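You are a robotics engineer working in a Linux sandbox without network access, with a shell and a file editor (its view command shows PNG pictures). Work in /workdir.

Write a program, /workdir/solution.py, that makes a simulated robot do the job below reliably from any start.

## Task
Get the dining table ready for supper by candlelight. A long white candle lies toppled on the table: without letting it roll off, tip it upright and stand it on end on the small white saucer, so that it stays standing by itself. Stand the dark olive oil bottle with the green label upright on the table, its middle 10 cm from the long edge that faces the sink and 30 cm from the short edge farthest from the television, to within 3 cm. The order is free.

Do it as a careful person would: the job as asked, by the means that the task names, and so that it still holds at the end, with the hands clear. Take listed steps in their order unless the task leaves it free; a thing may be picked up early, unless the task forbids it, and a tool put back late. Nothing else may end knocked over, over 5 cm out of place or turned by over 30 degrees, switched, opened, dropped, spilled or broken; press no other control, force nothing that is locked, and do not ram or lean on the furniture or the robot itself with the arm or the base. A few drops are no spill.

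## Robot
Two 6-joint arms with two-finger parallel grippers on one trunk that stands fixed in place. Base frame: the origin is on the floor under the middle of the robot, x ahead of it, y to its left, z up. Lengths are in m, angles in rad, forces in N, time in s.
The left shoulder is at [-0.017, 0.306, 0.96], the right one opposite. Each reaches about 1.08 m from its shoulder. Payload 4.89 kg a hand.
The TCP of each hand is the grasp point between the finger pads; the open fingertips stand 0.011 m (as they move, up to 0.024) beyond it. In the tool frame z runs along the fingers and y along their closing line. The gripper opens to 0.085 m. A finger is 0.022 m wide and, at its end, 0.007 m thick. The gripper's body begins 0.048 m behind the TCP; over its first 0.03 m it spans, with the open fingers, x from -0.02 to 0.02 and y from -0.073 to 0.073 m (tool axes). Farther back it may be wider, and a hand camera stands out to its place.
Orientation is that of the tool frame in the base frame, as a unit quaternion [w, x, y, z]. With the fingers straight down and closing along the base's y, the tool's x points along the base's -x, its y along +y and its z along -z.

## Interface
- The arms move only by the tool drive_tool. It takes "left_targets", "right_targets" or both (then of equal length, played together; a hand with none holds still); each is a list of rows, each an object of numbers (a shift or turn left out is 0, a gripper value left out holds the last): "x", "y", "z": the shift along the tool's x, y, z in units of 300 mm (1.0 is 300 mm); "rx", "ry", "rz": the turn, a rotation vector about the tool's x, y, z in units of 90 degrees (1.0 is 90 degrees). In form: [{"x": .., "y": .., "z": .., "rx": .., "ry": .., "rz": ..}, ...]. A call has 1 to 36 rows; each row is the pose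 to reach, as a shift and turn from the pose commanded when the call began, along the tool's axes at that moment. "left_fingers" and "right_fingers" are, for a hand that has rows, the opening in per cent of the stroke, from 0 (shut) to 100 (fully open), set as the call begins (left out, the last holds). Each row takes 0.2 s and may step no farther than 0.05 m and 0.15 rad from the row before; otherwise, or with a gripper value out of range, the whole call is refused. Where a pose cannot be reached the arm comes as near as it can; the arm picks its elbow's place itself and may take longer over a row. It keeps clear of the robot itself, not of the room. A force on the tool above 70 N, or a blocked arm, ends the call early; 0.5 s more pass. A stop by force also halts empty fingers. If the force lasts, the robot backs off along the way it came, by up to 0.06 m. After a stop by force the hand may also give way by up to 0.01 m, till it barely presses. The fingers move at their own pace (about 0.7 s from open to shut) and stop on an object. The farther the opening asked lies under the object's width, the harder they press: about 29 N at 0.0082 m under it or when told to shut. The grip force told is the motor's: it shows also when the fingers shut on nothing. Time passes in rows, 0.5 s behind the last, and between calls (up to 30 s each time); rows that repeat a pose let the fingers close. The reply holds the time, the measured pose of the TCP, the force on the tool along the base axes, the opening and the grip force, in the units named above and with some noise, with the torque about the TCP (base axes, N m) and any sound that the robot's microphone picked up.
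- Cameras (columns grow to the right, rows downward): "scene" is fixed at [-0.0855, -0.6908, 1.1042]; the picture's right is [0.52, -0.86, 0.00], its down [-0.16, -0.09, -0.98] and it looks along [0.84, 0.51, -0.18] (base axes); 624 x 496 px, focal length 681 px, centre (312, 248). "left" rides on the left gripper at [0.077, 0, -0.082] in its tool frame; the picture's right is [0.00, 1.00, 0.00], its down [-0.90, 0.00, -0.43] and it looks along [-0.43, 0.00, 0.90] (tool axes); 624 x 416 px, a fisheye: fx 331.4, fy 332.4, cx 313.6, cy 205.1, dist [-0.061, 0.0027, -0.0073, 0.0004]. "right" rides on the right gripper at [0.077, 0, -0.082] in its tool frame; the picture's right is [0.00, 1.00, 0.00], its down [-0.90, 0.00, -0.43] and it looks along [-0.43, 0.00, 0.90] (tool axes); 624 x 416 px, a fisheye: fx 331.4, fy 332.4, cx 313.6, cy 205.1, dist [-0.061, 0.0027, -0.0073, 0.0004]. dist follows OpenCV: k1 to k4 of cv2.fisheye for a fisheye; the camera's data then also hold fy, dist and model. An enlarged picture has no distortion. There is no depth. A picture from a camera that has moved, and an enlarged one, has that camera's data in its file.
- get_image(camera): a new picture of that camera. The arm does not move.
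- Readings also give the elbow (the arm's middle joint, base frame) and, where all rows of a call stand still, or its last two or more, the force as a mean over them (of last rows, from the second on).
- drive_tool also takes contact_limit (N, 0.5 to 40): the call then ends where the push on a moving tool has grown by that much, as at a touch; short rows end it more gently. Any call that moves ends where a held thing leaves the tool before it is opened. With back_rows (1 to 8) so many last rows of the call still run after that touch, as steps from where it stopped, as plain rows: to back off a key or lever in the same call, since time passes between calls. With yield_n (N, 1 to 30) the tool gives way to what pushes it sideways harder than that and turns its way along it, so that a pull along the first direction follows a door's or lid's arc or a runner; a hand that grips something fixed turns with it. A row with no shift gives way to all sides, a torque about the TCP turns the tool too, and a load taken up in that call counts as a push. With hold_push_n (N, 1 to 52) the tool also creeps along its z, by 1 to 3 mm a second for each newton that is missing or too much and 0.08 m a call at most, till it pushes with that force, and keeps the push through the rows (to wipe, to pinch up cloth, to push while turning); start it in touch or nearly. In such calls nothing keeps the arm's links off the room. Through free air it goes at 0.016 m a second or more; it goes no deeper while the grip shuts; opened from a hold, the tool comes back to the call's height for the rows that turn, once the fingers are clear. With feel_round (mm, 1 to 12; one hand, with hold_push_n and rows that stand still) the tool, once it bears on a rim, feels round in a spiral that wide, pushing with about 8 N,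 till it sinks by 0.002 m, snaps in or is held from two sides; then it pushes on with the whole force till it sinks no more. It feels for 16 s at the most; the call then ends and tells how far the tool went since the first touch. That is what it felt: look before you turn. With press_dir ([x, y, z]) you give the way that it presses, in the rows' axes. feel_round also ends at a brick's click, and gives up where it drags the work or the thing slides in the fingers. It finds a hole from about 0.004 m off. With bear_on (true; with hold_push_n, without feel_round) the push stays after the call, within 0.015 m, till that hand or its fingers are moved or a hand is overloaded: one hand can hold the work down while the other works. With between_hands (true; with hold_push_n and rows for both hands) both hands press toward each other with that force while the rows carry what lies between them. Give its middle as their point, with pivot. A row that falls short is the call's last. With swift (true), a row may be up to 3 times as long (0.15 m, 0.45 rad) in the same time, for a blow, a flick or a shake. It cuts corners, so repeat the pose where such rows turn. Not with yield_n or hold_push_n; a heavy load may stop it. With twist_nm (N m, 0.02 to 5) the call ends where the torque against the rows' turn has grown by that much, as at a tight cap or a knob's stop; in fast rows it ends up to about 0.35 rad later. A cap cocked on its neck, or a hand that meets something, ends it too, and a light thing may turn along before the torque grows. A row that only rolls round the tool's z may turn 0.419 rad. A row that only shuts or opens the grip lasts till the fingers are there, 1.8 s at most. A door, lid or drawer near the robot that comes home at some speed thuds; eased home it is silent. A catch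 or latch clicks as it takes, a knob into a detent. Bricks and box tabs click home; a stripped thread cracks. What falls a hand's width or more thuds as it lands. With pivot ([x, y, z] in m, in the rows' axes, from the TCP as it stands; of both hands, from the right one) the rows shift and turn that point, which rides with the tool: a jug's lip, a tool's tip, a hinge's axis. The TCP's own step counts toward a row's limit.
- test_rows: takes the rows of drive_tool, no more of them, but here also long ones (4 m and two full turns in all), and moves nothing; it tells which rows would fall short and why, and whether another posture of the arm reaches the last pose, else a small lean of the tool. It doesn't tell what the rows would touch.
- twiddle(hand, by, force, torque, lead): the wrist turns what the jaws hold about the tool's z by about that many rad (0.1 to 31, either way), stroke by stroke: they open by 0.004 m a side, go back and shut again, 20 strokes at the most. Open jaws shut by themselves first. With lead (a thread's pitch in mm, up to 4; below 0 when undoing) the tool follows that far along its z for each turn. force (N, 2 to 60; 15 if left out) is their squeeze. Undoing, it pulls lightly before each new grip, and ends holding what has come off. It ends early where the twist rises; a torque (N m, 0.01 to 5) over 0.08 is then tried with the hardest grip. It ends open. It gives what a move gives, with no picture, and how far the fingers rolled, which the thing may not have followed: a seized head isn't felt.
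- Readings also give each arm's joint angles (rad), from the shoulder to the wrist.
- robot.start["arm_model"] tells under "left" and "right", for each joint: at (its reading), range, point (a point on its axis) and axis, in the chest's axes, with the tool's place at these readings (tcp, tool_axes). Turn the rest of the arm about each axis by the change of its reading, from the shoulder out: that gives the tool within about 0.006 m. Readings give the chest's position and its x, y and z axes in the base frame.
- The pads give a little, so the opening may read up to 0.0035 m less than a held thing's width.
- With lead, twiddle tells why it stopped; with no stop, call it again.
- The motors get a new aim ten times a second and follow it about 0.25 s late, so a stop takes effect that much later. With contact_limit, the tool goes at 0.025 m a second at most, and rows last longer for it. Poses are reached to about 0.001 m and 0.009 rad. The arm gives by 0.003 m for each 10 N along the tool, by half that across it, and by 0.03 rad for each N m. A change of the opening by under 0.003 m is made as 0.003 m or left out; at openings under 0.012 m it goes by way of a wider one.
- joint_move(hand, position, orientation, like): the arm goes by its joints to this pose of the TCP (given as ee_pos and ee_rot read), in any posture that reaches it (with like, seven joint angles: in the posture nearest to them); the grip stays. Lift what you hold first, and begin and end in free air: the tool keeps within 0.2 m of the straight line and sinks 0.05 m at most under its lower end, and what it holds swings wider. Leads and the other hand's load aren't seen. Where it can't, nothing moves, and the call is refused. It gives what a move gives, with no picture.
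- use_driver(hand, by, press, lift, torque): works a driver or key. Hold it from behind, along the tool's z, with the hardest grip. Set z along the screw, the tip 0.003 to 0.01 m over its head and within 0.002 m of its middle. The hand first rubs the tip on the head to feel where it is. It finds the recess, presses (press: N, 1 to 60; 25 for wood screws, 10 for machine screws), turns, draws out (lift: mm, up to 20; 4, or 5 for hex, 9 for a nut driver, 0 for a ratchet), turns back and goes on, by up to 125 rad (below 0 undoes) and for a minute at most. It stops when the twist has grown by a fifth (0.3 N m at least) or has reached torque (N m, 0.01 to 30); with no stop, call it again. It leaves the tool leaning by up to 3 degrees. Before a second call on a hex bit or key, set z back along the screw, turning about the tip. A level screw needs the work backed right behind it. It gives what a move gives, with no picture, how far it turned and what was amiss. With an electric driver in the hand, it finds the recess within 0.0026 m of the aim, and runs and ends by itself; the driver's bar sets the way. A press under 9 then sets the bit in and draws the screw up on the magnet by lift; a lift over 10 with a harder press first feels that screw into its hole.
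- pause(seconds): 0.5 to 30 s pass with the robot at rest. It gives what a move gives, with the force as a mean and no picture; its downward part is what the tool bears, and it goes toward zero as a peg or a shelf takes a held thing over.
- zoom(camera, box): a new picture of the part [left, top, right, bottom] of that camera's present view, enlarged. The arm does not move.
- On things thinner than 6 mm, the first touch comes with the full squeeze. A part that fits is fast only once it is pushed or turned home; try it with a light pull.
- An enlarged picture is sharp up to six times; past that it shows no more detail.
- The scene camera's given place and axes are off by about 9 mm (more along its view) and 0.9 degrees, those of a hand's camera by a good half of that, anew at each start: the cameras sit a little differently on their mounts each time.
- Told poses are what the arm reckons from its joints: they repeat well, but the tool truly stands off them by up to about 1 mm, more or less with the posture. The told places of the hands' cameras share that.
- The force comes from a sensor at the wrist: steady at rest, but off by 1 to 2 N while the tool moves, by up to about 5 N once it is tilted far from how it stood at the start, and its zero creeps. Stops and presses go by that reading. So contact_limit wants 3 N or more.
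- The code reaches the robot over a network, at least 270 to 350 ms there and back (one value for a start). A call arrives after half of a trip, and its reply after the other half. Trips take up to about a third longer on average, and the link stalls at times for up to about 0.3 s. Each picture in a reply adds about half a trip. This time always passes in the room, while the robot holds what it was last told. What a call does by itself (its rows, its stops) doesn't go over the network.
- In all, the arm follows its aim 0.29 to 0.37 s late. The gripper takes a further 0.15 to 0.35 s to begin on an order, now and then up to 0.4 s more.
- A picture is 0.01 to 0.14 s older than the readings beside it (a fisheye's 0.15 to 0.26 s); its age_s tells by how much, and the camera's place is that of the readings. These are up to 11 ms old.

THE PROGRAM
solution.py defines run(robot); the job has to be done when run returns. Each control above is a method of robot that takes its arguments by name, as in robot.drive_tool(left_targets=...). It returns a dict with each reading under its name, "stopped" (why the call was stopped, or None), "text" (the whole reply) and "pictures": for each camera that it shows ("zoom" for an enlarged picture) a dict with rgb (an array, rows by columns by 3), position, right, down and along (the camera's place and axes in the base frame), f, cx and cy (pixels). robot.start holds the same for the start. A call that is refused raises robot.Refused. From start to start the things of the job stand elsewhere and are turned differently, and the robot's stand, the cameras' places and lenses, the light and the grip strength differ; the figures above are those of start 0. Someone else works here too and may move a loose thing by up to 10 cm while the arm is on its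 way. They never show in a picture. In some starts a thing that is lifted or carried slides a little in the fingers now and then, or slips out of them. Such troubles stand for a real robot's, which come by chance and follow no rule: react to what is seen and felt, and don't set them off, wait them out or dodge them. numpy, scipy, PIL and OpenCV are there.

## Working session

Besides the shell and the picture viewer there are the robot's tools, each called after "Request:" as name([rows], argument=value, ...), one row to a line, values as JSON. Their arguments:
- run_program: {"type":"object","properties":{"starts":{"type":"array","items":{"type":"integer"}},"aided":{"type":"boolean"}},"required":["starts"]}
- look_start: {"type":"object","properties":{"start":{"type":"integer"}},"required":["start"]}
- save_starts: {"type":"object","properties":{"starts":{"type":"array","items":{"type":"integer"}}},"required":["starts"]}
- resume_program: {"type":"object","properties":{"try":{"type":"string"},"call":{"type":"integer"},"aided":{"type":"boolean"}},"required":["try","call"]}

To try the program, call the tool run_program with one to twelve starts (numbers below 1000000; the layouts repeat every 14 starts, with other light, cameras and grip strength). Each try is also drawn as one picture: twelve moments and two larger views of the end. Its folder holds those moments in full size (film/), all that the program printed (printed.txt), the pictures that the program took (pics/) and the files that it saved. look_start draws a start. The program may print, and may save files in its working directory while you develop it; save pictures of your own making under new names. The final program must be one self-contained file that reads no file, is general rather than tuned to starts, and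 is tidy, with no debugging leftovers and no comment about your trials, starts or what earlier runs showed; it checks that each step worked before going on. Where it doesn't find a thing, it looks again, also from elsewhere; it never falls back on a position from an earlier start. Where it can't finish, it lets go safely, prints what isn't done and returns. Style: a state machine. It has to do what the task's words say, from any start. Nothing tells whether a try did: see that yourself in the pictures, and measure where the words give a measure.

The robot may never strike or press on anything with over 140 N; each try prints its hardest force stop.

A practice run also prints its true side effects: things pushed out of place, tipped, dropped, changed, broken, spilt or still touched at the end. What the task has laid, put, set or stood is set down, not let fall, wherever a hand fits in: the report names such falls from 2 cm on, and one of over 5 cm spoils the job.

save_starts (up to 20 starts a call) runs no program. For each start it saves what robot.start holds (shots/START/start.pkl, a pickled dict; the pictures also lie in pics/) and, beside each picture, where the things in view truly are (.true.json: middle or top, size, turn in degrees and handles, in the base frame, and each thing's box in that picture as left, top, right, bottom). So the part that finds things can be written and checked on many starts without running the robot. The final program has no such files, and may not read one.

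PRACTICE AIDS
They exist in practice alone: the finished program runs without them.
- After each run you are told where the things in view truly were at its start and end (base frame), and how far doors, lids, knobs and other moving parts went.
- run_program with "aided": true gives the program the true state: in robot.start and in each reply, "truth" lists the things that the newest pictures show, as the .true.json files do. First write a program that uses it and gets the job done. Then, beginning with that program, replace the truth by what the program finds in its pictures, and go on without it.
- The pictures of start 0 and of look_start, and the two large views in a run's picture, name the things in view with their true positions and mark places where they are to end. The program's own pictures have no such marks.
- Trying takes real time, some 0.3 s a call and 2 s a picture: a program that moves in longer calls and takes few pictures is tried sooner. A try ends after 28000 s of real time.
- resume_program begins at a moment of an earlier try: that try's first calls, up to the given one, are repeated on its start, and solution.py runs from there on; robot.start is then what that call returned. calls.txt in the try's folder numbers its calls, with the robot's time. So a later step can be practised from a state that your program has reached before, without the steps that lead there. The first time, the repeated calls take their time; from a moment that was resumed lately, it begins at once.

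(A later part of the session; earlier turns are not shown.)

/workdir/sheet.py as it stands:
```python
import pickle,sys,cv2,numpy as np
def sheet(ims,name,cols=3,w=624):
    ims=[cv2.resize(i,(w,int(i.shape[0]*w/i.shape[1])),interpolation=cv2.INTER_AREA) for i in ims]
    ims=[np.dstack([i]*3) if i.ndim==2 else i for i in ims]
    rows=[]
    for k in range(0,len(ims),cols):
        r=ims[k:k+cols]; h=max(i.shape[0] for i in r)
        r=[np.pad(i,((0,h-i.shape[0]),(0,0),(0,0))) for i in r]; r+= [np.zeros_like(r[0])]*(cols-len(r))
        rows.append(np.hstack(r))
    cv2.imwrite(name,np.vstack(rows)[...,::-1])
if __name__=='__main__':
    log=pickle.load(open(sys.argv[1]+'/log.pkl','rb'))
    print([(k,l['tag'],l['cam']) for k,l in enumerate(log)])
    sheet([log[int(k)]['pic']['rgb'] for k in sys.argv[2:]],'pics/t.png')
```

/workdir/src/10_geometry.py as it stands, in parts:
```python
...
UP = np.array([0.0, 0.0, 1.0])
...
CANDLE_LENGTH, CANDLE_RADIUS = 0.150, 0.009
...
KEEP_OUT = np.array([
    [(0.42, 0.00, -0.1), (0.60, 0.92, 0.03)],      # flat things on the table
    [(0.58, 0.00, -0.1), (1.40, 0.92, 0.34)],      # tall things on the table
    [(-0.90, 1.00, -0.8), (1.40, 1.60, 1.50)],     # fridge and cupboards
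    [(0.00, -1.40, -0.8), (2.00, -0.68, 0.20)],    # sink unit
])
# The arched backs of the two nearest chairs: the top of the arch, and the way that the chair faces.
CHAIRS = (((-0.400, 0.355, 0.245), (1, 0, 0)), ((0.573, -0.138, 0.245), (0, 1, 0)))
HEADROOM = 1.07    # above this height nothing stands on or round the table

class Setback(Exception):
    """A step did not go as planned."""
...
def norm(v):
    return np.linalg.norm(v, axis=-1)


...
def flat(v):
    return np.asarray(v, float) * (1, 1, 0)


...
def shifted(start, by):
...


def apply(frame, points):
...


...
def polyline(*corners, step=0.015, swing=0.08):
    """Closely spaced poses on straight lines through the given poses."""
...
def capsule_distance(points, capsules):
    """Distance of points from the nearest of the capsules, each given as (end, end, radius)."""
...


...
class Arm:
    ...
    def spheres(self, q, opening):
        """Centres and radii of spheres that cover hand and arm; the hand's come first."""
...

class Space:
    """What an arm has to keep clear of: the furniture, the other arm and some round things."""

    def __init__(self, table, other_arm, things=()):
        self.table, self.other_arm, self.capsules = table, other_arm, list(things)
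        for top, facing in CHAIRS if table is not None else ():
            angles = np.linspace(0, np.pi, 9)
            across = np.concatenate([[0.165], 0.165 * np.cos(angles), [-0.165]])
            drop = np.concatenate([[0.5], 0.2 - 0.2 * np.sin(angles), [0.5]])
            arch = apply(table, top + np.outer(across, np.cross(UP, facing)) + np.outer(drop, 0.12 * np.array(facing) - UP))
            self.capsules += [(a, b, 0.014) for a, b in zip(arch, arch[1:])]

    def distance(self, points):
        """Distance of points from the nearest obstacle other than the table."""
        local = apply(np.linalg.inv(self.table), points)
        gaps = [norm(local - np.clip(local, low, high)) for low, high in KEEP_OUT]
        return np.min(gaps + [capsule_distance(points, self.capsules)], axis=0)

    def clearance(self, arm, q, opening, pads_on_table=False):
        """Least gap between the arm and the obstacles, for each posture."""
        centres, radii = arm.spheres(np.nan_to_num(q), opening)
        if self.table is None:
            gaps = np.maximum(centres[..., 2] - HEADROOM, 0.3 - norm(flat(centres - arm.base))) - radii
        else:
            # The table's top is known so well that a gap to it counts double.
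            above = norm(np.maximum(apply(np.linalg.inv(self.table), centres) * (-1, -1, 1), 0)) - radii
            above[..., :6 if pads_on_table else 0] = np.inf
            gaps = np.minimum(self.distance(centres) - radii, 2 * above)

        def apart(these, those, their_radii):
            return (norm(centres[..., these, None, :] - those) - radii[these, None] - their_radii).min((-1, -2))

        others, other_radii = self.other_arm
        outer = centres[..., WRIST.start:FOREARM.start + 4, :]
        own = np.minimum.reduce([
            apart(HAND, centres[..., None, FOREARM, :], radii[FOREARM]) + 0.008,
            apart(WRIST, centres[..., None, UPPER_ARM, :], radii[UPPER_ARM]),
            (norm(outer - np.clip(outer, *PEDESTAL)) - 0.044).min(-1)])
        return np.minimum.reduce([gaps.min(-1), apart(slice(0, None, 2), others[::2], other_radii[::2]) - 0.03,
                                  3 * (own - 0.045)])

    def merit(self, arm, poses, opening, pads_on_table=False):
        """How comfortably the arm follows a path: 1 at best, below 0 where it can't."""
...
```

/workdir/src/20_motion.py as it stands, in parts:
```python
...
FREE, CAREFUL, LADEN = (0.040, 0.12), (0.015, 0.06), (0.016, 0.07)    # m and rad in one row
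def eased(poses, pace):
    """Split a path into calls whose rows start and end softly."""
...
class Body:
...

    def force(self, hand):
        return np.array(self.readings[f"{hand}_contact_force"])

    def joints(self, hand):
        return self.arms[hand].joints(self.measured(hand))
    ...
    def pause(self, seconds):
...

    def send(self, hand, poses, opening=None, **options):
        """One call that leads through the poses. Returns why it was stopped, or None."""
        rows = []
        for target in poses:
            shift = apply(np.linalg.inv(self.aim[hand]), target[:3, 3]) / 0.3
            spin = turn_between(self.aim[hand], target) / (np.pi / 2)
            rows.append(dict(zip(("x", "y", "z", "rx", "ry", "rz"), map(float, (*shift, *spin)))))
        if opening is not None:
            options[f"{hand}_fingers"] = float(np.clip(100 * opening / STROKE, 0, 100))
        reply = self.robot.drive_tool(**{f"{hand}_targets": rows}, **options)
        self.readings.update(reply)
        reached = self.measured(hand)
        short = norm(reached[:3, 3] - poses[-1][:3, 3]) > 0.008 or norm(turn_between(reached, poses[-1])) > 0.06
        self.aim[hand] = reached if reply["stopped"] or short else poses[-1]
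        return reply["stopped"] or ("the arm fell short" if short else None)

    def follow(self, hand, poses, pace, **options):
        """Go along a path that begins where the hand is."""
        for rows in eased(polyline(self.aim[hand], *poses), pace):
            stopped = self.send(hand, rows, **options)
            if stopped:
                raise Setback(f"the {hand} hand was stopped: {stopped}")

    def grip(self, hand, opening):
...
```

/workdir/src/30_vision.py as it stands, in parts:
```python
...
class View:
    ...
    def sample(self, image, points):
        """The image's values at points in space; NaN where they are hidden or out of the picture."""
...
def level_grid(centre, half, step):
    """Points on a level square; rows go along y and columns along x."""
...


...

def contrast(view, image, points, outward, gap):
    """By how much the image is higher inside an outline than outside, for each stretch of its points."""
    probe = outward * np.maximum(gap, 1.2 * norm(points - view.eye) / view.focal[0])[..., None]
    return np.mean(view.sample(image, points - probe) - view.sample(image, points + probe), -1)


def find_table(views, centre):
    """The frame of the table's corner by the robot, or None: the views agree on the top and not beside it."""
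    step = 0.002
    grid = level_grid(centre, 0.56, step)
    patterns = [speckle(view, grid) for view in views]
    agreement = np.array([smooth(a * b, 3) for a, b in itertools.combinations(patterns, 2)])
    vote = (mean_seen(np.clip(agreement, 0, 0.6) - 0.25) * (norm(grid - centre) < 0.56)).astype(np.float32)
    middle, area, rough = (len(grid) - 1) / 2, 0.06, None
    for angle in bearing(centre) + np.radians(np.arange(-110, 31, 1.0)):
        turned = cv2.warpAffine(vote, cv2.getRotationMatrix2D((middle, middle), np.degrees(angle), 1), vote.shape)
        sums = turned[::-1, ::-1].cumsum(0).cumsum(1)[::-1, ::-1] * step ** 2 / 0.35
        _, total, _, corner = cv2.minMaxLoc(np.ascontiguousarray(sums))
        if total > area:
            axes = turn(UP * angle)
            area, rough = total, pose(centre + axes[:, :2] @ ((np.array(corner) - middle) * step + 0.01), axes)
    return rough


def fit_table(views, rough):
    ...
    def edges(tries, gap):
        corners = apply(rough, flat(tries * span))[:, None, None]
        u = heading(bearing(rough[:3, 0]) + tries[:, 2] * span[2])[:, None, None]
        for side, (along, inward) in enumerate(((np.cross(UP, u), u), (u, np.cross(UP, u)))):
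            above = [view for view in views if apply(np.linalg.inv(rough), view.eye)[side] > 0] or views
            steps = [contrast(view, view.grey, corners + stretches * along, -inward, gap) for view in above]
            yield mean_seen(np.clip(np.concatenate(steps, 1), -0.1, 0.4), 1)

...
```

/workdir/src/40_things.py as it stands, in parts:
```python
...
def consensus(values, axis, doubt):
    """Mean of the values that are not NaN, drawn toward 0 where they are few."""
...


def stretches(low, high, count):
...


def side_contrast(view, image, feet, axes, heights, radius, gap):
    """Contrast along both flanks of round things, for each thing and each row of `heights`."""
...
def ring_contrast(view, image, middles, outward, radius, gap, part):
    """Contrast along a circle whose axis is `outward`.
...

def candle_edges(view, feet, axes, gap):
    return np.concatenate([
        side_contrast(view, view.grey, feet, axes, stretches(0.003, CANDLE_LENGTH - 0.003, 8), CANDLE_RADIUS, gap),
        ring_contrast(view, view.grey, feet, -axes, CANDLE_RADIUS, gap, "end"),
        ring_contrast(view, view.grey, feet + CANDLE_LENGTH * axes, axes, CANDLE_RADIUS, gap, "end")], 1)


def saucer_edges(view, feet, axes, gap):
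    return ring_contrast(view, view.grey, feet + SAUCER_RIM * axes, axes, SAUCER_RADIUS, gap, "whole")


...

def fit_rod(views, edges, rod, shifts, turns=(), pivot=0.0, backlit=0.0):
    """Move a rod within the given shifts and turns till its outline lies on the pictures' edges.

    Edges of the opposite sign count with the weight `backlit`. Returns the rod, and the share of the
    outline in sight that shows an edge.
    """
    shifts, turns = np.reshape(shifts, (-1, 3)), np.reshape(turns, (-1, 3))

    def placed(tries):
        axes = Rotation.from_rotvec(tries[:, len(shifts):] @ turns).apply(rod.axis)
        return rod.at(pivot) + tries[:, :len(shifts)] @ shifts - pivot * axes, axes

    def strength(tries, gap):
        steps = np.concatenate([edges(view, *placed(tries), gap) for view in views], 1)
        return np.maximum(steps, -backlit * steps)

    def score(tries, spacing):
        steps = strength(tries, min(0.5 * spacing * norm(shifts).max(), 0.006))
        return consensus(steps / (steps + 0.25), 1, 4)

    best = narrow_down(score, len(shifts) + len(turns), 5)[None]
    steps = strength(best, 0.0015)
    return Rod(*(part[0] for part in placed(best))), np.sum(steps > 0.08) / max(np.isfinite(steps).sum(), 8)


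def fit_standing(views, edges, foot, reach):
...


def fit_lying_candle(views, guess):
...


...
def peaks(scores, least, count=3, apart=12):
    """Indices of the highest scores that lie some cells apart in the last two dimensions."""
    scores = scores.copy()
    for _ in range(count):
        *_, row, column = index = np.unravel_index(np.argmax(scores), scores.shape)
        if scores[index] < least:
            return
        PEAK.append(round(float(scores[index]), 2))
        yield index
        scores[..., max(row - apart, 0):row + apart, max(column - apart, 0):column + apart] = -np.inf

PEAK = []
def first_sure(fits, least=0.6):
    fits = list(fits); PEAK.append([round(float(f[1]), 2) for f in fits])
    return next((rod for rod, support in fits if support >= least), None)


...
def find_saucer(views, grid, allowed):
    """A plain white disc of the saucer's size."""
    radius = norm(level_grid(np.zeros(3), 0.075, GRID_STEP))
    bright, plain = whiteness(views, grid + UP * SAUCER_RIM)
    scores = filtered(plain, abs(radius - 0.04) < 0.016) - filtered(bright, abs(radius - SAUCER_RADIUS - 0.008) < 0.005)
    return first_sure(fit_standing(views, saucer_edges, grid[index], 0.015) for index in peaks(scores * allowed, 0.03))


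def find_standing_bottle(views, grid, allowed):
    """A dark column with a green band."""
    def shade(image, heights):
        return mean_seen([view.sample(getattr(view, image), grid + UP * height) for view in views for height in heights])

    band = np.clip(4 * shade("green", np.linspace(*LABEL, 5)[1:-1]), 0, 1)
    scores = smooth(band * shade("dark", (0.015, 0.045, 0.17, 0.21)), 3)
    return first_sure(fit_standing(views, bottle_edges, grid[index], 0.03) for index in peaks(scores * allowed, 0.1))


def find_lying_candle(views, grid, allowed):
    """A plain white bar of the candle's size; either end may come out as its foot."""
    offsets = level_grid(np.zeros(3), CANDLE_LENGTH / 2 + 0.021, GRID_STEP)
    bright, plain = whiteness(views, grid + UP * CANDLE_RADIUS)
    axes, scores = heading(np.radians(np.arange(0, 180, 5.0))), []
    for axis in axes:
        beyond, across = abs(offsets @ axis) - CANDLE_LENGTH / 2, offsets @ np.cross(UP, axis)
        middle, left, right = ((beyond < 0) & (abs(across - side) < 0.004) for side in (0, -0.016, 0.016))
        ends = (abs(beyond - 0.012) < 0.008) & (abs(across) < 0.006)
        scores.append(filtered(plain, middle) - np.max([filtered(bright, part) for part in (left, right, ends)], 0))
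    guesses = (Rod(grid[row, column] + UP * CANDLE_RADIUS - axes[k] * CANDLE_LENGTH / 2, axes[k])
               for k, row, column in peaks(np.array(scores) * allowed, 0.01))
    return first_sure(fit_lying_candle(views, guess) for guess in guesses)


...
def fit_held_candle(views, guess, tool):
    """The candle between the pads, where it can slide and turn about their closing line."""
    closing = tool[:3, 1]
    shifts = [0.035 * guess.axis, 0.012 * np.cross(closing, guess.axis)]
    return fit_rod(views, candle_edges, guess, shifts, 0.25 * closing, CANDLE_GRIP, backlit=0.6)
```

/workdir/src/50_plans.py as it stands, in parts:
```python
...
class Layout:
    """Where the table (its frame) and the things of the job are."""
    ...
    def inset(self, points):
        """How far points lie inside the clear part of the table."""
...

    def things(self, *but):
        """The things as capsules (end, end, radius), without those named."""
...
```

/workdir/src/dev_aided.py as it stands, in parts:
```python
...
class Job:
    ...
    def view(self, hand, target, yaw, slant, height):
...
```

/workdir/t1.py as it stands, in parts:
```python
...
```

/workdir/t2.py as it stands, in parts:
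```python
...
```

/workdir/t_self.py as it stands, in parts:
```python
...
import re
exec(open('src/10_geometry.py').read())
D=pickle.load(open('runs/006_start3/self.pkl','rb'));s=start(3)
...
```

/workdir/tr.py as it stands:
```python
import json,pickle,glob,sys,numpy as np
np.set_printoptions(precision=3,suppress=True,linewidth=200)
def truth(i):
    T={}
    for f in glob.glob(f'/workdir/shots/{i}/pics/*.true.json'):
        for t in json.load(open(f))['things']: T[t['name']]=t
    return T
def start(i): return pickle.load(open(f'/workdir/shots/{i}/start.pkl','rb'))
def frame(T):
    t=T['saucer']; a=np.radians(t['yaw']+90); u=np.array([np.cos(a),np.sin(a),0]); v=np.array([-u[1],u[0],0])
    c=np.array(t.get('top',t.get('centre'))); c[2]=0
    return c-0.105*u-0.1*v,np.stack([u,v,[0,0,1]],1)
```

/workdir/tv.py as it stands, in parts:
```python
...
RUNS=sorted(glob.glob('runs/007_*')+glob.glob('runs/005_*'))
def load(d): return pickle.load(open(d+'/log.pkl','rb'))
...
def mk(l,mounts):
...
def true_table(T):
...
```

View /workdir/pics/t.png

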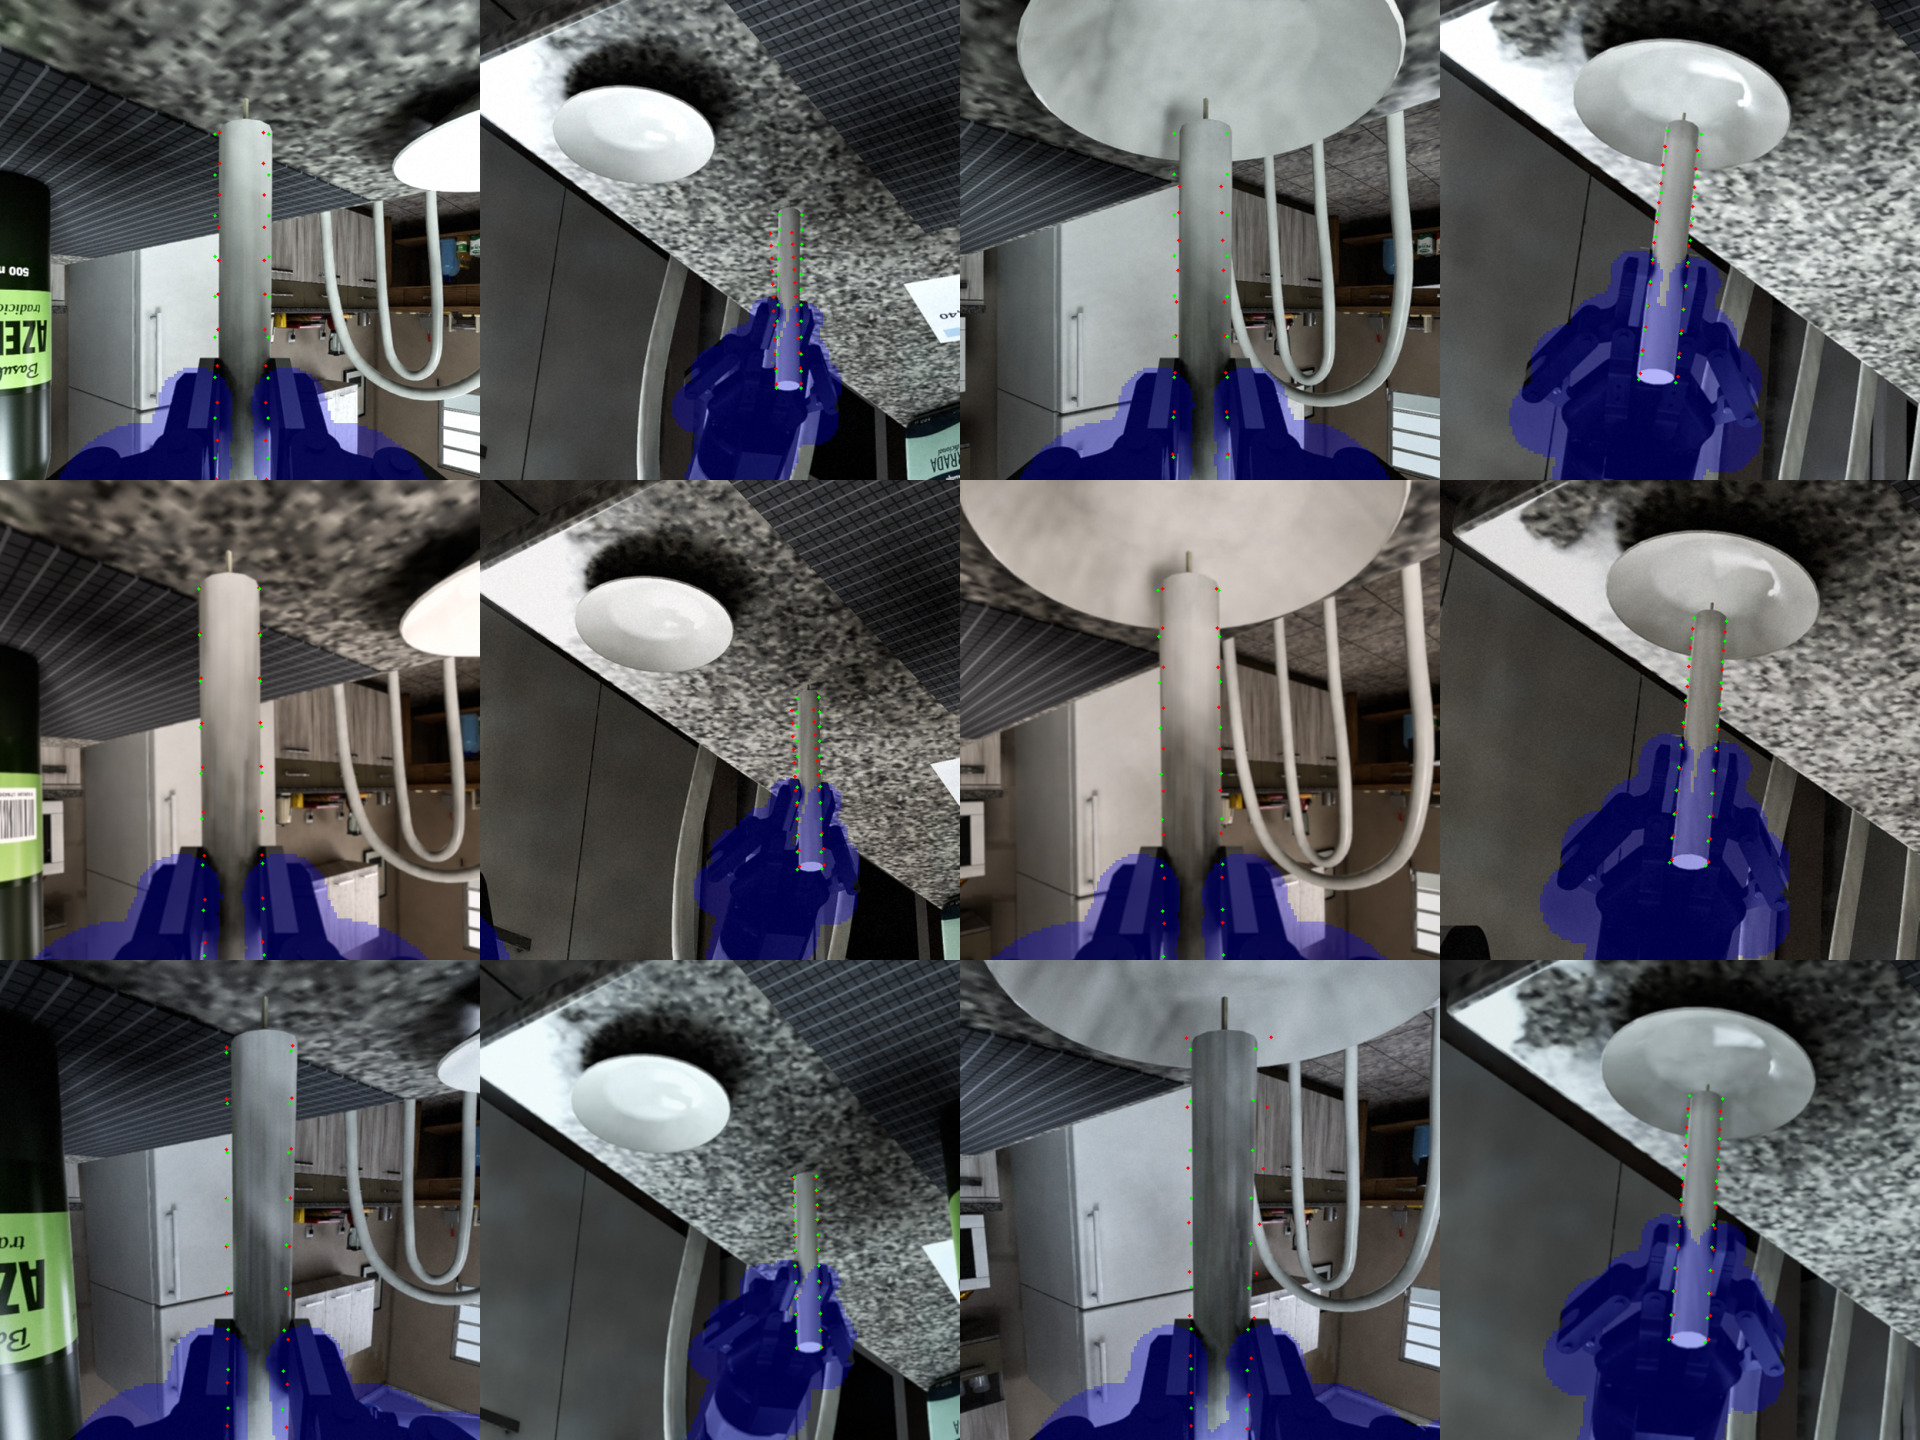

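```bash
cd /workdir && python - <<'EOF'
s=open('src/30_vision.py').read()
a=s.index('def contrast'); b=s.index('def find_table')
s=s[:a]+'''def contrast(view, cue, points, outward, gap):
    """How well each stretch of points lies on an edge whose inside is more "grey", "dark", "green" or "plain"."""
    probe = outward * np.maximum(gap, 1.2 * norm(points - view.eye) / view.focal[0])[..., None]
    image = view.grey if cue == "plain" else getattr(view, cue)
    inside, outside = view.sample(image, points - probe), view.sample(image, points + probe)
    if cue == "plain":
        return np.mean(abs(inside - outside), -1) - np.mean(abs(np.diff(inside)), -1)
    return np.mean(inside - outside, -1)


'''+s[b:]
s=s.replace("contrast(view, view.grey,",'contrast(view, "grey",')
open('src/30_vision.py','w').write(s)
s=open('src/40_things.py').read()
for c in('grey','dark','green'): s=s.replace(f"contrast(view, view.{c},",f'contrast(view, "{c}",')
s=s.replace("contrast(view, image,","contrast(view, cue,")
a=s.index('def candle_edges'); b=s.index('def saucer_edges')
s=s[:a]+'''def candle_edges(view, feet, axes, gap):
    return np.concatenate([
        side_contrast(view, "plain", feet, axes, stretches(0.003, CANDLE_LENGTH - 0.003, 8), CANDLE_RADIUS, gap),
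        ring_contrast(view, "plain", feet, -axes, CANDLE_RADIUS, gap, "end"),
        ring_contrast(view, "plain", feet + CANDLE_LENGTH * axes, axes, CANDLE_RADIUS, gap, "end")], 1)


'''+s[b:]
s=s.replace(", backlit=0.0","").replace(", backlit=0.6","").replace('''        steps = np.concatenate([edges(view, *placed(tries), gap) for view in views], 1)
        return np.maximum(steps, -backlit * steps)''','''        return np.concatenate([edges(view, *placed(tries), gap) for view in views], 1)''')
s=s.replace("consensus(steps / (steps + 0.25), 1, 4)","consensus(steps / (abs(steps) + 0.25), 1, 4)")
s=s.replace("Edges of the opposite sign count with the weight `backlit`. Returns the rod, and the share of the\n    outline in sight that shows an edge.","Returns the rod, and the share of the outline in sight that shows an edge.")
open('src/40_things.py','w').write(s)
EOF
python t2.py; python t1.py | cut -c1-200 | awk '{$2="";$3="";print}' | head -12
```

```text
005_start0   +6  -7 -3.8° 0.60| +3 -10 -10.0° 0.80| +0  +1 +0.1° 1.00| +0  +0 +0.0° 0.96|-12 -18 -5.6° 0.36| +7 -14 -11.6° 0.58| +1  +1 -0.2° 0.87| +0  +1 -0.2° 0.84 90
005_start1   +3  -1 +2.7° 1.00| +8  -7 -3.6° 1.00|-11 -50 +20.8° 0.25| +8  -7 -3.4° 1.00|+13 -19 -7.6° 0.67| +8 -16 -14.9° 0.92| +3 +33 -5.2° 0.00| +6  -4 +0.8° 0.90 91
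005_start10  -8  -5 -12.9° 1.00| +0  -7 -10.3° 1.00| -6 +31 +5.4° 0.00| +1  -2 -0.8° 1.00|-11  -6 -14.8° 0.91| +1  -4 -4.5° 0.90|+13 +15 -4.6° 0.00| -2  -5 -9.1° 1.00 90
005_start11  -2  -6 +4.9° 0.80| -4  -8 -2.0° 1.00| -0  -3 -0.5° 1.00| -0  -4 -0.4° 0.92| +5  -3 -0.8° 0.90|-10  +6 +7.5° 0.90| -1  -2 -0.6° 0.81| -1  -3 -0.6° 0.81 90
005_start3   +9  -2 +11.4° 1.00| -5  -2 -5.3° 1.00| -1  -1 -0.1° 1.00| -1  -0 -0.1° 1.00| -0 -11 -14.2° 0.92| -3  -0 -2.2° 1.00| -1  -1 -0.2° 0.88| -1  -0 -0.1° 0.93 90
005_start5   +9 -17 -8.5° 0.75| -7  -3 -9.4° 1.00| +0  -1 -0.1° 1.00| +0  -1 +0.0° 1.00| -2  -2 -6.0° 1.00| -3  -3 -8.3° 0.90| +0  -1 -0.0° 0.82| +0  +0 -0.1° 0.82 90
005_start6  +16 -12 -6.2° 0.67| -3  -1 -2.8° 1.00| -2  -3 +0.3° 0.95| -1  -3 -3.8° 0.76|-15 +18 +3.2° 0.67| +8 -11 -10.1° 0.73| +7  +2 +1.8° 0.90| -2  -3 +0.2° 0.89 90
005_start7   +5  -2 +1.1° 0.91| +6  -4 -3.3° 1.00| +5  +4 -0.1° 0.90| +2  +2 -1.9° 0.90|-21 -50 +21.7° 0.75| +4  -4 -4.3° 0.90|+15  +9 +2.3° 0.90| -0  +1 -0.3° 0.93 90
005_start8   +6  -3 +6.3° 1.00| -3  -3 -4.0° 1.00| -1  +1 +0.1° 0.90| -1  +1 -0.1° 0.85| -9 -20 +6.2° 0.88| -5  -5 -9.9° 0.90| -1  +1 +0.1° 0.86| -1  +1 +0.1° 0.88 90
005_start9  -10  -1 -4.8° 1.00|+18 -12 -7.0° 0.83| -0  +0 +1.2° 1.00| -0  +0 +1.2° 0.96| -3 -16 +11.5° 1.00| -6 -19 +7.3° 1.00| +0  +0 +1.1° 0.94| +0  +0 +1.0° 0.85 89
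007_start12 +10 -12 -9.1° 0.75|+12 -12 -8.9° 0.83| -1  +1 +0.3° 1.00| -2  +1 +0.1° 0.96| +8  -5 +1.5° 0.90|+13 -15 -11.2° 0.58| -2  +0 +0.4° 0.69| -2  +0 +0.6° 0.74 90
007_start13  -1  -8 -7.2° 0.80| +4 -19 -22.2° 0.92| +0  -0 +0.0° 1.00| +0  -0 -0.0° 1.00| -6  -1 -5.3° 0.80|-10  -3 -11.2° 0.80| -0  -1 +0.1° 0.82| -0  -1 +0.0° 0.81 90
007_start15  +1  -2 -1.1° 1.00| +3  -3 -1.7° 1.00| +2  -0 +0.2° 1.00| +2  -1 +0.2° 1.00| +9  -5 -0.3° 0.80| +1  -7 -11.1° 1.00| +2  -1 +0.0° 0.75| +2  -1 +0.1° 0.82 90
007_start16  +1  -4 -2.4° 1.00| +6 -12 -10.5° 0.80| +3  +1 +1.6° 0.83| -1  -1 -0.4° 1.00| -8 -56 +12.2° 1.00| +0  -2 -2.9° 1.00| -1  -1 -0.5° 0.94| +1  -0 -0.1° 0.93 90
007_start20  +7  -6 -0.9° 0.91| +1 -16 -16.1° 1.00| +1  +2 +0.2° 0.89| +1  +2 +0.4° 0.90| -6 -17 +3.6° 1.00| +7 -16 -12.8° 0.92| +0  +1 -0.7° 0.89| -0  +1 -0.5° 0.90 90
007_start21  -3  -1 -2.3° 1.00| -1  -7 -10.8° 1.00| +3  -0 +1.1° 0.95| +2  -0 +1.2° 0.97|+11 -15 -11.7° 0.75|-15 +11 +6.1° 0.60| +7  +6 +6.8° 0.80| +9  +4 +2.6° 0.87 90
007_start25  +5 -39 +0.2° 0.90| +8 -18 -4.4° 0.75| -2  -3 +0.2° 1.00| -2  -3 -0.2° 0.96| +6  -6 +2.3° 0.90| +1  -7 -3.2° 1.00| -2  -4 +0.0° 0.88| -2  -3 +0.1° 0.88 90
007_start28  -1  -0 -2.8° 0.90| -3  +1 -2.8° 1.00| +0  +0 +0.1° 0.93| +0  +1 -0.0° 0.92| -8 +11 -0.8° 0.50|+11 -10 -5.4° 0.60| +1  -2 -0.2° 0.88| +1  -1 -0.2° 0.88 90
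007_start4   +6  -6 +0.4° 0.90| +0  -8 -7.4° 1.00| -3  -2 -0.5° 0.92| -2  -2 -0.8° 0.91| +5 -10 -5.4° 0.90| +6 -11 -6.3° 1.00| -2  -3 -0.6° 0.73| -2  -3 -0.6° 0.81 90
007_start9   -5  +0 +4.7° 0.82|+18 -14 -9.8° 0.58| +1  +1 +1.7° 0.95| -2  -2 -1.0° 0.79| -5  +1 +6.5° 0.91| -7  -4 -11.1° 0.80| +5  +5 +6.3° 0.80| +1  +1 +2.2° 0.86 89
005_start0   [1. 1.8] [0.7 0.1] 0.1 [0.32, 0.11, 0.09, [0.8, 0.45, 0.33], 0.67, 0.43, 0.29, [0.83, 0.83, 0.39], 0.18, 0.07, 0.07, [0.83, 0.55, 0.58]] 0.3 1.1 3.7
005_start1   [ 1.1 -0.7] [ 0.6 -1.6] -0.0 [0.36, 0.16, 0.08, [0.93, 0.62, 0.31], 0.52, 0.27, 0.19, [0.68, 0.68, 0.68], 0.16, 0.09, 0.07, [0.94, 0.77, 0.65]] 0.3 1.0 3.8
005_start10   -0.6] [2.4 0.3] [ 1.6 -1.1] 0.1 [0.42, 0.08, 0.08, [1.0, 0.54, 0.25], 0.57, 0.3, 0.22, [0.8, 0.8, 0.8], 0.24, 0.13, 0.1, [0.98, 0.76, 0.42]] 0.3 1.0 3.9
005_start11   [0.9 1.2] [ 0.6 -0.2] 0.1 [0.31, 0.17, 0.08, [0.9, 0.74, 0.2], 0.52, 0.32, 0.24, [0.69, 0.69, 0.69], 0.12, 0.08, 0.05, [0.79, 0.49, 0.68]] 0.3 1.0 3.8
005_start12   [0.5 0. ] [-0.3 0.3] 0.2 [0.36, 0.14, 0.13, [0.95, 0.44, 0.67], 0.63, 0.41, 0.35, [0.84, 0.84, 0.84], 0.19, 0.1, 0.08, [0.95, 0.58, 0.74]] 0.3 1.0 3.9
005_start3   ] [1. 1.4] [ 0.2 -0.4] -0.1 [0.36, 0.1, 0.08, [0.92, 0.61, 0.32], 0.56, 0.26, 0.17, [0.71, 0.71, 0.62], 0.18, 0.08, 0.08, [0.93, 0.75, 0.65]] 0.3 1.0 3.9
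005_start4   [0.3 0.6] [-0.6 0.2] 0.3 [0.4, 0.16, 0.12, [0.93, 0.78, 0.38], 0.61, 0.42, 0.31, [0.82, 0.82, 0.82], 0.2, 0.1, 0.09, [0.95, 0.56, 0.68]] 0.3 1.0 3.8
005_start5   -1.2] [ 1.7 -0.9] [ 0.8 -1.6] 0.2 [0.3, 0.13, 0.09, [0.93, 0.6, 0.37], 0.49, 0.24, 0.11, [0.68, 0.68, 0.68], 0.15, 0.09, 0.05, [0.93, 0.66, 0.64]] 0.3 1.0 3.8
005_start6   [-0.2 -0.7] [-0.8 -1.4] 0.0 [0.35, 0.11, 0.09, [0.92, 0.43, 0.32], 0.63, 0.38, 0.25, [0.85, 0.85, 0.85], 0.16, 0.06, 0.06, [0.87, 0.56, 0.6]] 0.3 1.0 3.7
005_start7   [1.4 3. ] [1. 1.4] 0.1 [0.35, 0.11, 0.08, [0.9, 0.24, 0.15], 0.59, 0.33, 0.17, [0.85, 0.85, 0.85], 0.18, 0.08, 0.06, [0.92, 0.55, 0.61]] 0.3 1.0 3.6
005_start8   -1.1] [0.8 0. ] [ 0.4 -1.7] 0.1 [0.38, 0.09, 0.06, [1.0, 0.57, 0.22], 0.58, 0.31, 0.3, [0.82, 0.82, 0.81], 0.2, 0.08, 0.07, [0.95, 0.78, 0.63]] 0.3 1.0 3.7
005_start9   -0.8] [-0.3 0.4] [0.8 0.1] -0.1 [0.39, 0.13, 0.13, [0.9, 0.33, 0.33], 0.59, 0.35, 0.28, [0.83, 0.83, 0.83], 0.2, 0.1, 0.08, [0.88, 0.55, 0.65]] 0.3 1.0 3.7
```

```bash
cd /workdir && python - <<'EOF'
s=open('src/10_geometry.py').read()
s=s.replace("CHAIRS = (((-0.400, 0.355, 0.245), (1, 0, 0)), ((0.573, -0.138, 0.245), (0, 1, 0)))","CHAIRS = (((-0.403, 0.360, 0.245), (1, 0, 0)), ((0.570, -0.133, 0.245), (0, 1, 0)))")
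s=s.replace("HEADROOM = 1.07    # above this height nothing stands on or round the table","TABLE_HEIGHT = 0.76    # about; it is measured before anything is touched\nHEADROOM = 1.07        # above this height nothing stands on or round the table")
a=s.index('class Space'); b=s.index('        def apart')
s=s[:a]+'''class Space:
    """What an arm has to keep clear of: the furniture, the other arm and some round things.

    While the table or the things on it are not known (None), the arm has to stay above all of them.
    """

    def __init__(self, table, other_arm, things):
        self.table, self.other_arm, self.unknown = table, other_arm, things is None
        self.capsules = list(things or ())
        for top, facing in CHAIRS if table is not None else ():
            angles = np.linspace(0, np.pi, 9)
            across = np.concatenate([[0.165], 0.165 * np.cos(angles), [-0.165]])
            drop = np.concatenate([[0.5], 0.2 - 0.2 * np.sin(angles), [0.5]])
            arch = apply(table, top + np.outer(across, np.cross(UP, facing)) + np.outer(drop, 0.12 * np.array(facing) - UP))
            self.capsules += [(a, b, 0.014) for a, b in zip(arch, arch[1:])]

    def distance(self, points):
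        """Distance of points from the nearest obstacle other than the table."""
        local = apply(np.linalg.inv(self.table), points)
        gaps = [norm(local - np.clip(local, low, high)) for low, high in KEEP_OUT]
        return np.min(gaps + [capsule_distance(points, self.capsules)], axis=0)

    def clearance(self, arm, q, opening, pads_on_table=False):
        """Least gap between the arm and the obstacles, for each posture."""
        centres, radii = arm.spheres(np.nan_to_num(q), opening)
        gaps = np.full(centres.shape[:-1], np.inf)
        if self.table is not None:
            # The table's top is known so well that a gap to it counts double.
            above = norm(np.maximum(apply(np.linalg.inv(self.table), centres) * (-1, -1, 1), 0)) - radii
            above[..., :6 if pads_on_table else 0] = np.inf
            gaps = np.minimum(self.distance(centres) - radii, 2 * above)
        if self.unknown:
            gaps = np.minimum(gaps, np.maximum(centres[..., 2] - HEADROOM, 0.3 - norm(flat(centres - arm.base))) - radii)

'''+s[b:]
open('src/10_geometry.py','w').write(s)

s=open('src/20_motion.py').read()
s=s.replace('''    def force(self, hand):
        return np.array(self.readings[f"{hand}_contact_force"])

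''','')
s=s.replace('''    def send(self''','''    def load(self, hand):
        """The steady downward force on the hand (N)."""
        self.pause(0.6)
        return -self.readings[f"{hand}_contact_force"][2]

    def send(self''')
s=s.replace('''    def follow(self, hand, poses, pace, **options):
        """Go along a path that begins where the hand is."""
        for rows in eased(polyline(self.aim[hand], *poses), pace):
            stopped = self.send(hand, rows, **options)
            if stopped:
                raise Setback(f"the {hand} hand was stopped: {stopped}")
''','''    def try_follow(self, hand, poses, pace, **options):
        """Go along a path that begins where the hand is. Returns why it was stopped, or None."""
        for rows in eased(polyline(self.aim[hand], *poses), pace):
            stopped = self.send(hand, rows, **options)
            if stopped:
                return stopped
        return None

    def follow(self, hand, poses, pace):
        stopped = self.try_follow(hand, poses, pace)
        if stopped:
            raise Setback(f"the {hand} hand was stopped: {stopped}")

    def move_by(self, hand, shift):
        self.follow(hand, [shifted(self.aim[hand], shift)], CAREFUL)
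''')
open('src/20_motion.py','w').write(s)

s=open('src/40_things.py').read()
s=s.replace("        PEAK.append(round(float(scores[index]), 2))\n","").replace('''
PEAK = []
def first_sure(fits, least=0.6):
    fits = list(fits); PEAK.append([round(float(f[1]), 2) for f in fits])
''','''

def first_sure(fits, least):
''')
s=s.replace("for index in peaks(scores * allowed, 0.03))","for index in peaks(scores * allowed, 0.2)), 0.6)").replace("first_sure(fit_standing(views, saucer_edges","first_sure((fit_standing(views, saucer_edges")
s=s.replace("for index in peaks(scores * allowed, 0.1))","for index in peaks(scores * allowed, 0.3)), 0.55)").replace("first_sure(fit_standing(views, bottle_edges","first_sure((fit_standing(views, bottle_edges")
s=s.replace("first_sure(fit_lying_candle(views, guess) for guess in guesses)","first_sure((fit_lying_candle(views, guess) for guess in guesses), 0.6)")
open('src/40_things.py','w').write(s)
EOF
cat > t2.py <<'EOF'
from tv import *
import tv
cal=pickle.load(open('cal.pkl','rb'))
P=[]
_peaks=tv.peaks
def peaks(scores,least,**k):
    P.append(round(float(scores.max()),2)); return _peaks(scores,0.02,count=1)
def first_sure(fits,least):
    f=list(fits)
    if not f: return None
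    P.append(round(float(f[0][1]),2)); return f[0][0]
tv.peaks=peaks; tv.first_sure=first_sure
for d in RUNS[::2]:
    log=load(d); top,M,c=cal[d]; 
    T=true_table(log[7]['truth']); T[2,3]=top; L=Layout(T); grid=level_grid(apply(T,(.25,.35,0)),.48,.003); ok=L.inset(grid)>0
    o=[]
    for l in log:
        if l['cam']=='scene' or l['tag'] not in('watch','review','bottle held'): continue
        if l['tag']=='bottle held' and l['cam']==log[7]['cam']: continue
        v=mk(l,M); TT=l['truth']; P.clear()
        s=find_saucer([v],grid,ok); b=find_standing_bottle([v],grid,ok)
        o.append('%s/%s s%s b%s %s'%(l['tag'][:3],l['cam'][0],s and round(1000*norm(flat(s.foot-TT['saucer_top']['top']))),b and round(1000*norm(flat(b.foot-TT['olive oil bottle']['centre']))),' '.join(map(str,P))))
    print(d[5:],' | '.join(o))
EOF
python t2.py
```

```text
005_start0 wat/l s490 b4 0.23 0.67 0.75 1.0 | rev/r s1 b5 0.32 1.0 0.62 0.8 | rev/r s1 b6 0.31 1.0 0.58 0.86 | rev/l s490 b4 0.23 0.58 0.74 1.0 | bot/l s66 b106 0.26 0.58 0.73 0.85 | rev/r s1 b2 0.4 1.0 0.58 0.82 | rev/r s1 b51 0.31 1.0 0.36 0.27 | rev/l s97 b5 0.29 0.5 0.71 0.91
005_start10 wat/r s2 b6 0.43 1.0 0.63 0.91 | bot/r s2 b80 0.44 1.0 0.62 0.86 | rev/l s1 b2 0.46 1.0 0.69 0.95 | rev/l s2 b2 0.43 1.0 0.59 0.95 | rev/r s2 b4 0.43 1.0 0.6 0.95 | rev/l s0 b2 0.43 0.92 0.7 0.95 | rev/l s2 b2 0.41 1.0 0.62 0.95 | rev/r s2 b3 0.41 1.0 0.61 0.95
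005_start12 wat/r s1 b5 0.31 1.0 0.61 0.82
005_start4 wat/r s2 b4 0.41 1.0 0.63 0.82
005_start6 wat/l s4 b3 0.34 0.67 0.74 1.0 | rev/r s3 b1 0.35 1.0 0.65 0.77 | rev/r s2 b1 0.3 1.0 0.55 0.82 | rev/l s72 b4 0.32 0.67 0.74 1.0 | bot/l s4 b104 0.29 0.58 0.75 0.85 | rev/r s3 b1 0.35 1.0 0.58 0.91 | rev/r s2 b49 0.29 1.0 0.38 0.36 | rev/l s72 b4 0.31 0.67 0.7 1.0
005_start8 wat/r s3 b4 0.38 1.0 0.57 0.86 | rev/l s2 b2 0.39 1.0 0.74 0.95 | rev/l s2 b2 0.37 1.0 0.6 0.87 | rev/r s3 b5 0.38 1.0 0.58 0.82 | bot/r s3 b71 0.38 1.0 0.6 0.76 | rev/l s2 b2 0.4 1.0 0.68 1.0 | rev/l s2 b1 0.37 1.0 0.58 0.86 | rev/r s3 b2 0.38 1.0 0.6 0.91
007_start12 wat/r s2 b5 0.32 1.0 0.61 0.82 | bot/r s438 b67 0.35 0.12 0.59 0.56 | rev/l s3 b1 0.39 1.0 0.64 1.0 | rev/l s1 b1 0.37 1.0 0.54 0.86 | rev/r s2 b2 0.34 1.0 0.55 0.86 | rev/l s2 b1 0.38 1.0 0.66 1.0 | rev/l s1 b1 0.32 1.0 0.58 0.86 | rev/r s2 b2 0.32 1.0 0.57 0.86
007_start15 wat/r s2 b5 0.38 1.0 0.6 0.82 | bot/r s3 b74 0.38 1.0 0.61 0.67 | rev/l s1 b1 0.43 1.0 0.63 0.95 | rev/l s2 b2 0.41 1.0 0.55 0.82 | rev/r s3 b3 0.39 1.0 0.58 0.91 | rev/l s1 b1 0.34 0.83 0.67 0.95 | rev/l s2 b2 0.38 1.0 0.59 0.82 | rev/r s3 b3 0.38 1.0 0.59 0.91
007_start20 wat/l s5 b4 0.37 0.67 0.74 1.0 | rev/r s2 b6 0.38 1.0 0.66 0.95 | rev/r s1 b5 0.37 1.0 0.6 0.82 | rev/l s5 b4 0.34 0.67 0.75 1.0 | bot/l s6 b102 0.3 0.58 0.72 0.85 | rev/r s3 b1 0.38 1.0 0.62 0.91 | rev/r s1 b2 0.36 1.0 0.39 0.64 | rev/l s5 b5 0.33 0.67 0.71 1.0
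007_start25 wat/r s2 b6 0.39 1.0 0.6 0.77 | bot/r s2 b74 0.36 1.0 0.62 0.67 | rev/l s2 b1 0.42 1.0 0.59 0.95 | rev/l s1 b1 0.38 1.0 0.55 0.82 | rev/r s2 b2 0.39 1.0 0.56 0.82 | rev/l s3 b1 0.38 1.0 0.6 0.95 | rev/l s2 b1 0.37 1.0 0.58 0.82 | rev/r s2 b2 0.39 1.0 0.57 0.86
007_start4 wat/r s3 b4 0.41 1.0 0.64 0.82 | bot/r s3 b74 0.41 1.0 0.62 0.62 | rev/l s2 b1 0.43 1.0 0.62 1.0 | rev/l s1 b1 0.4 1.0 0.54 0.77 | rev/r s3 b1 0.42 1.0 0.57 0.82 | rev/l s2 b0 0.4 0.92 0.67 1.0 | rev/l s1 b0 0.38 1.0 0.57 0.82 | rev/r s3 b1 0.41 1.0 0.59 0.86
```

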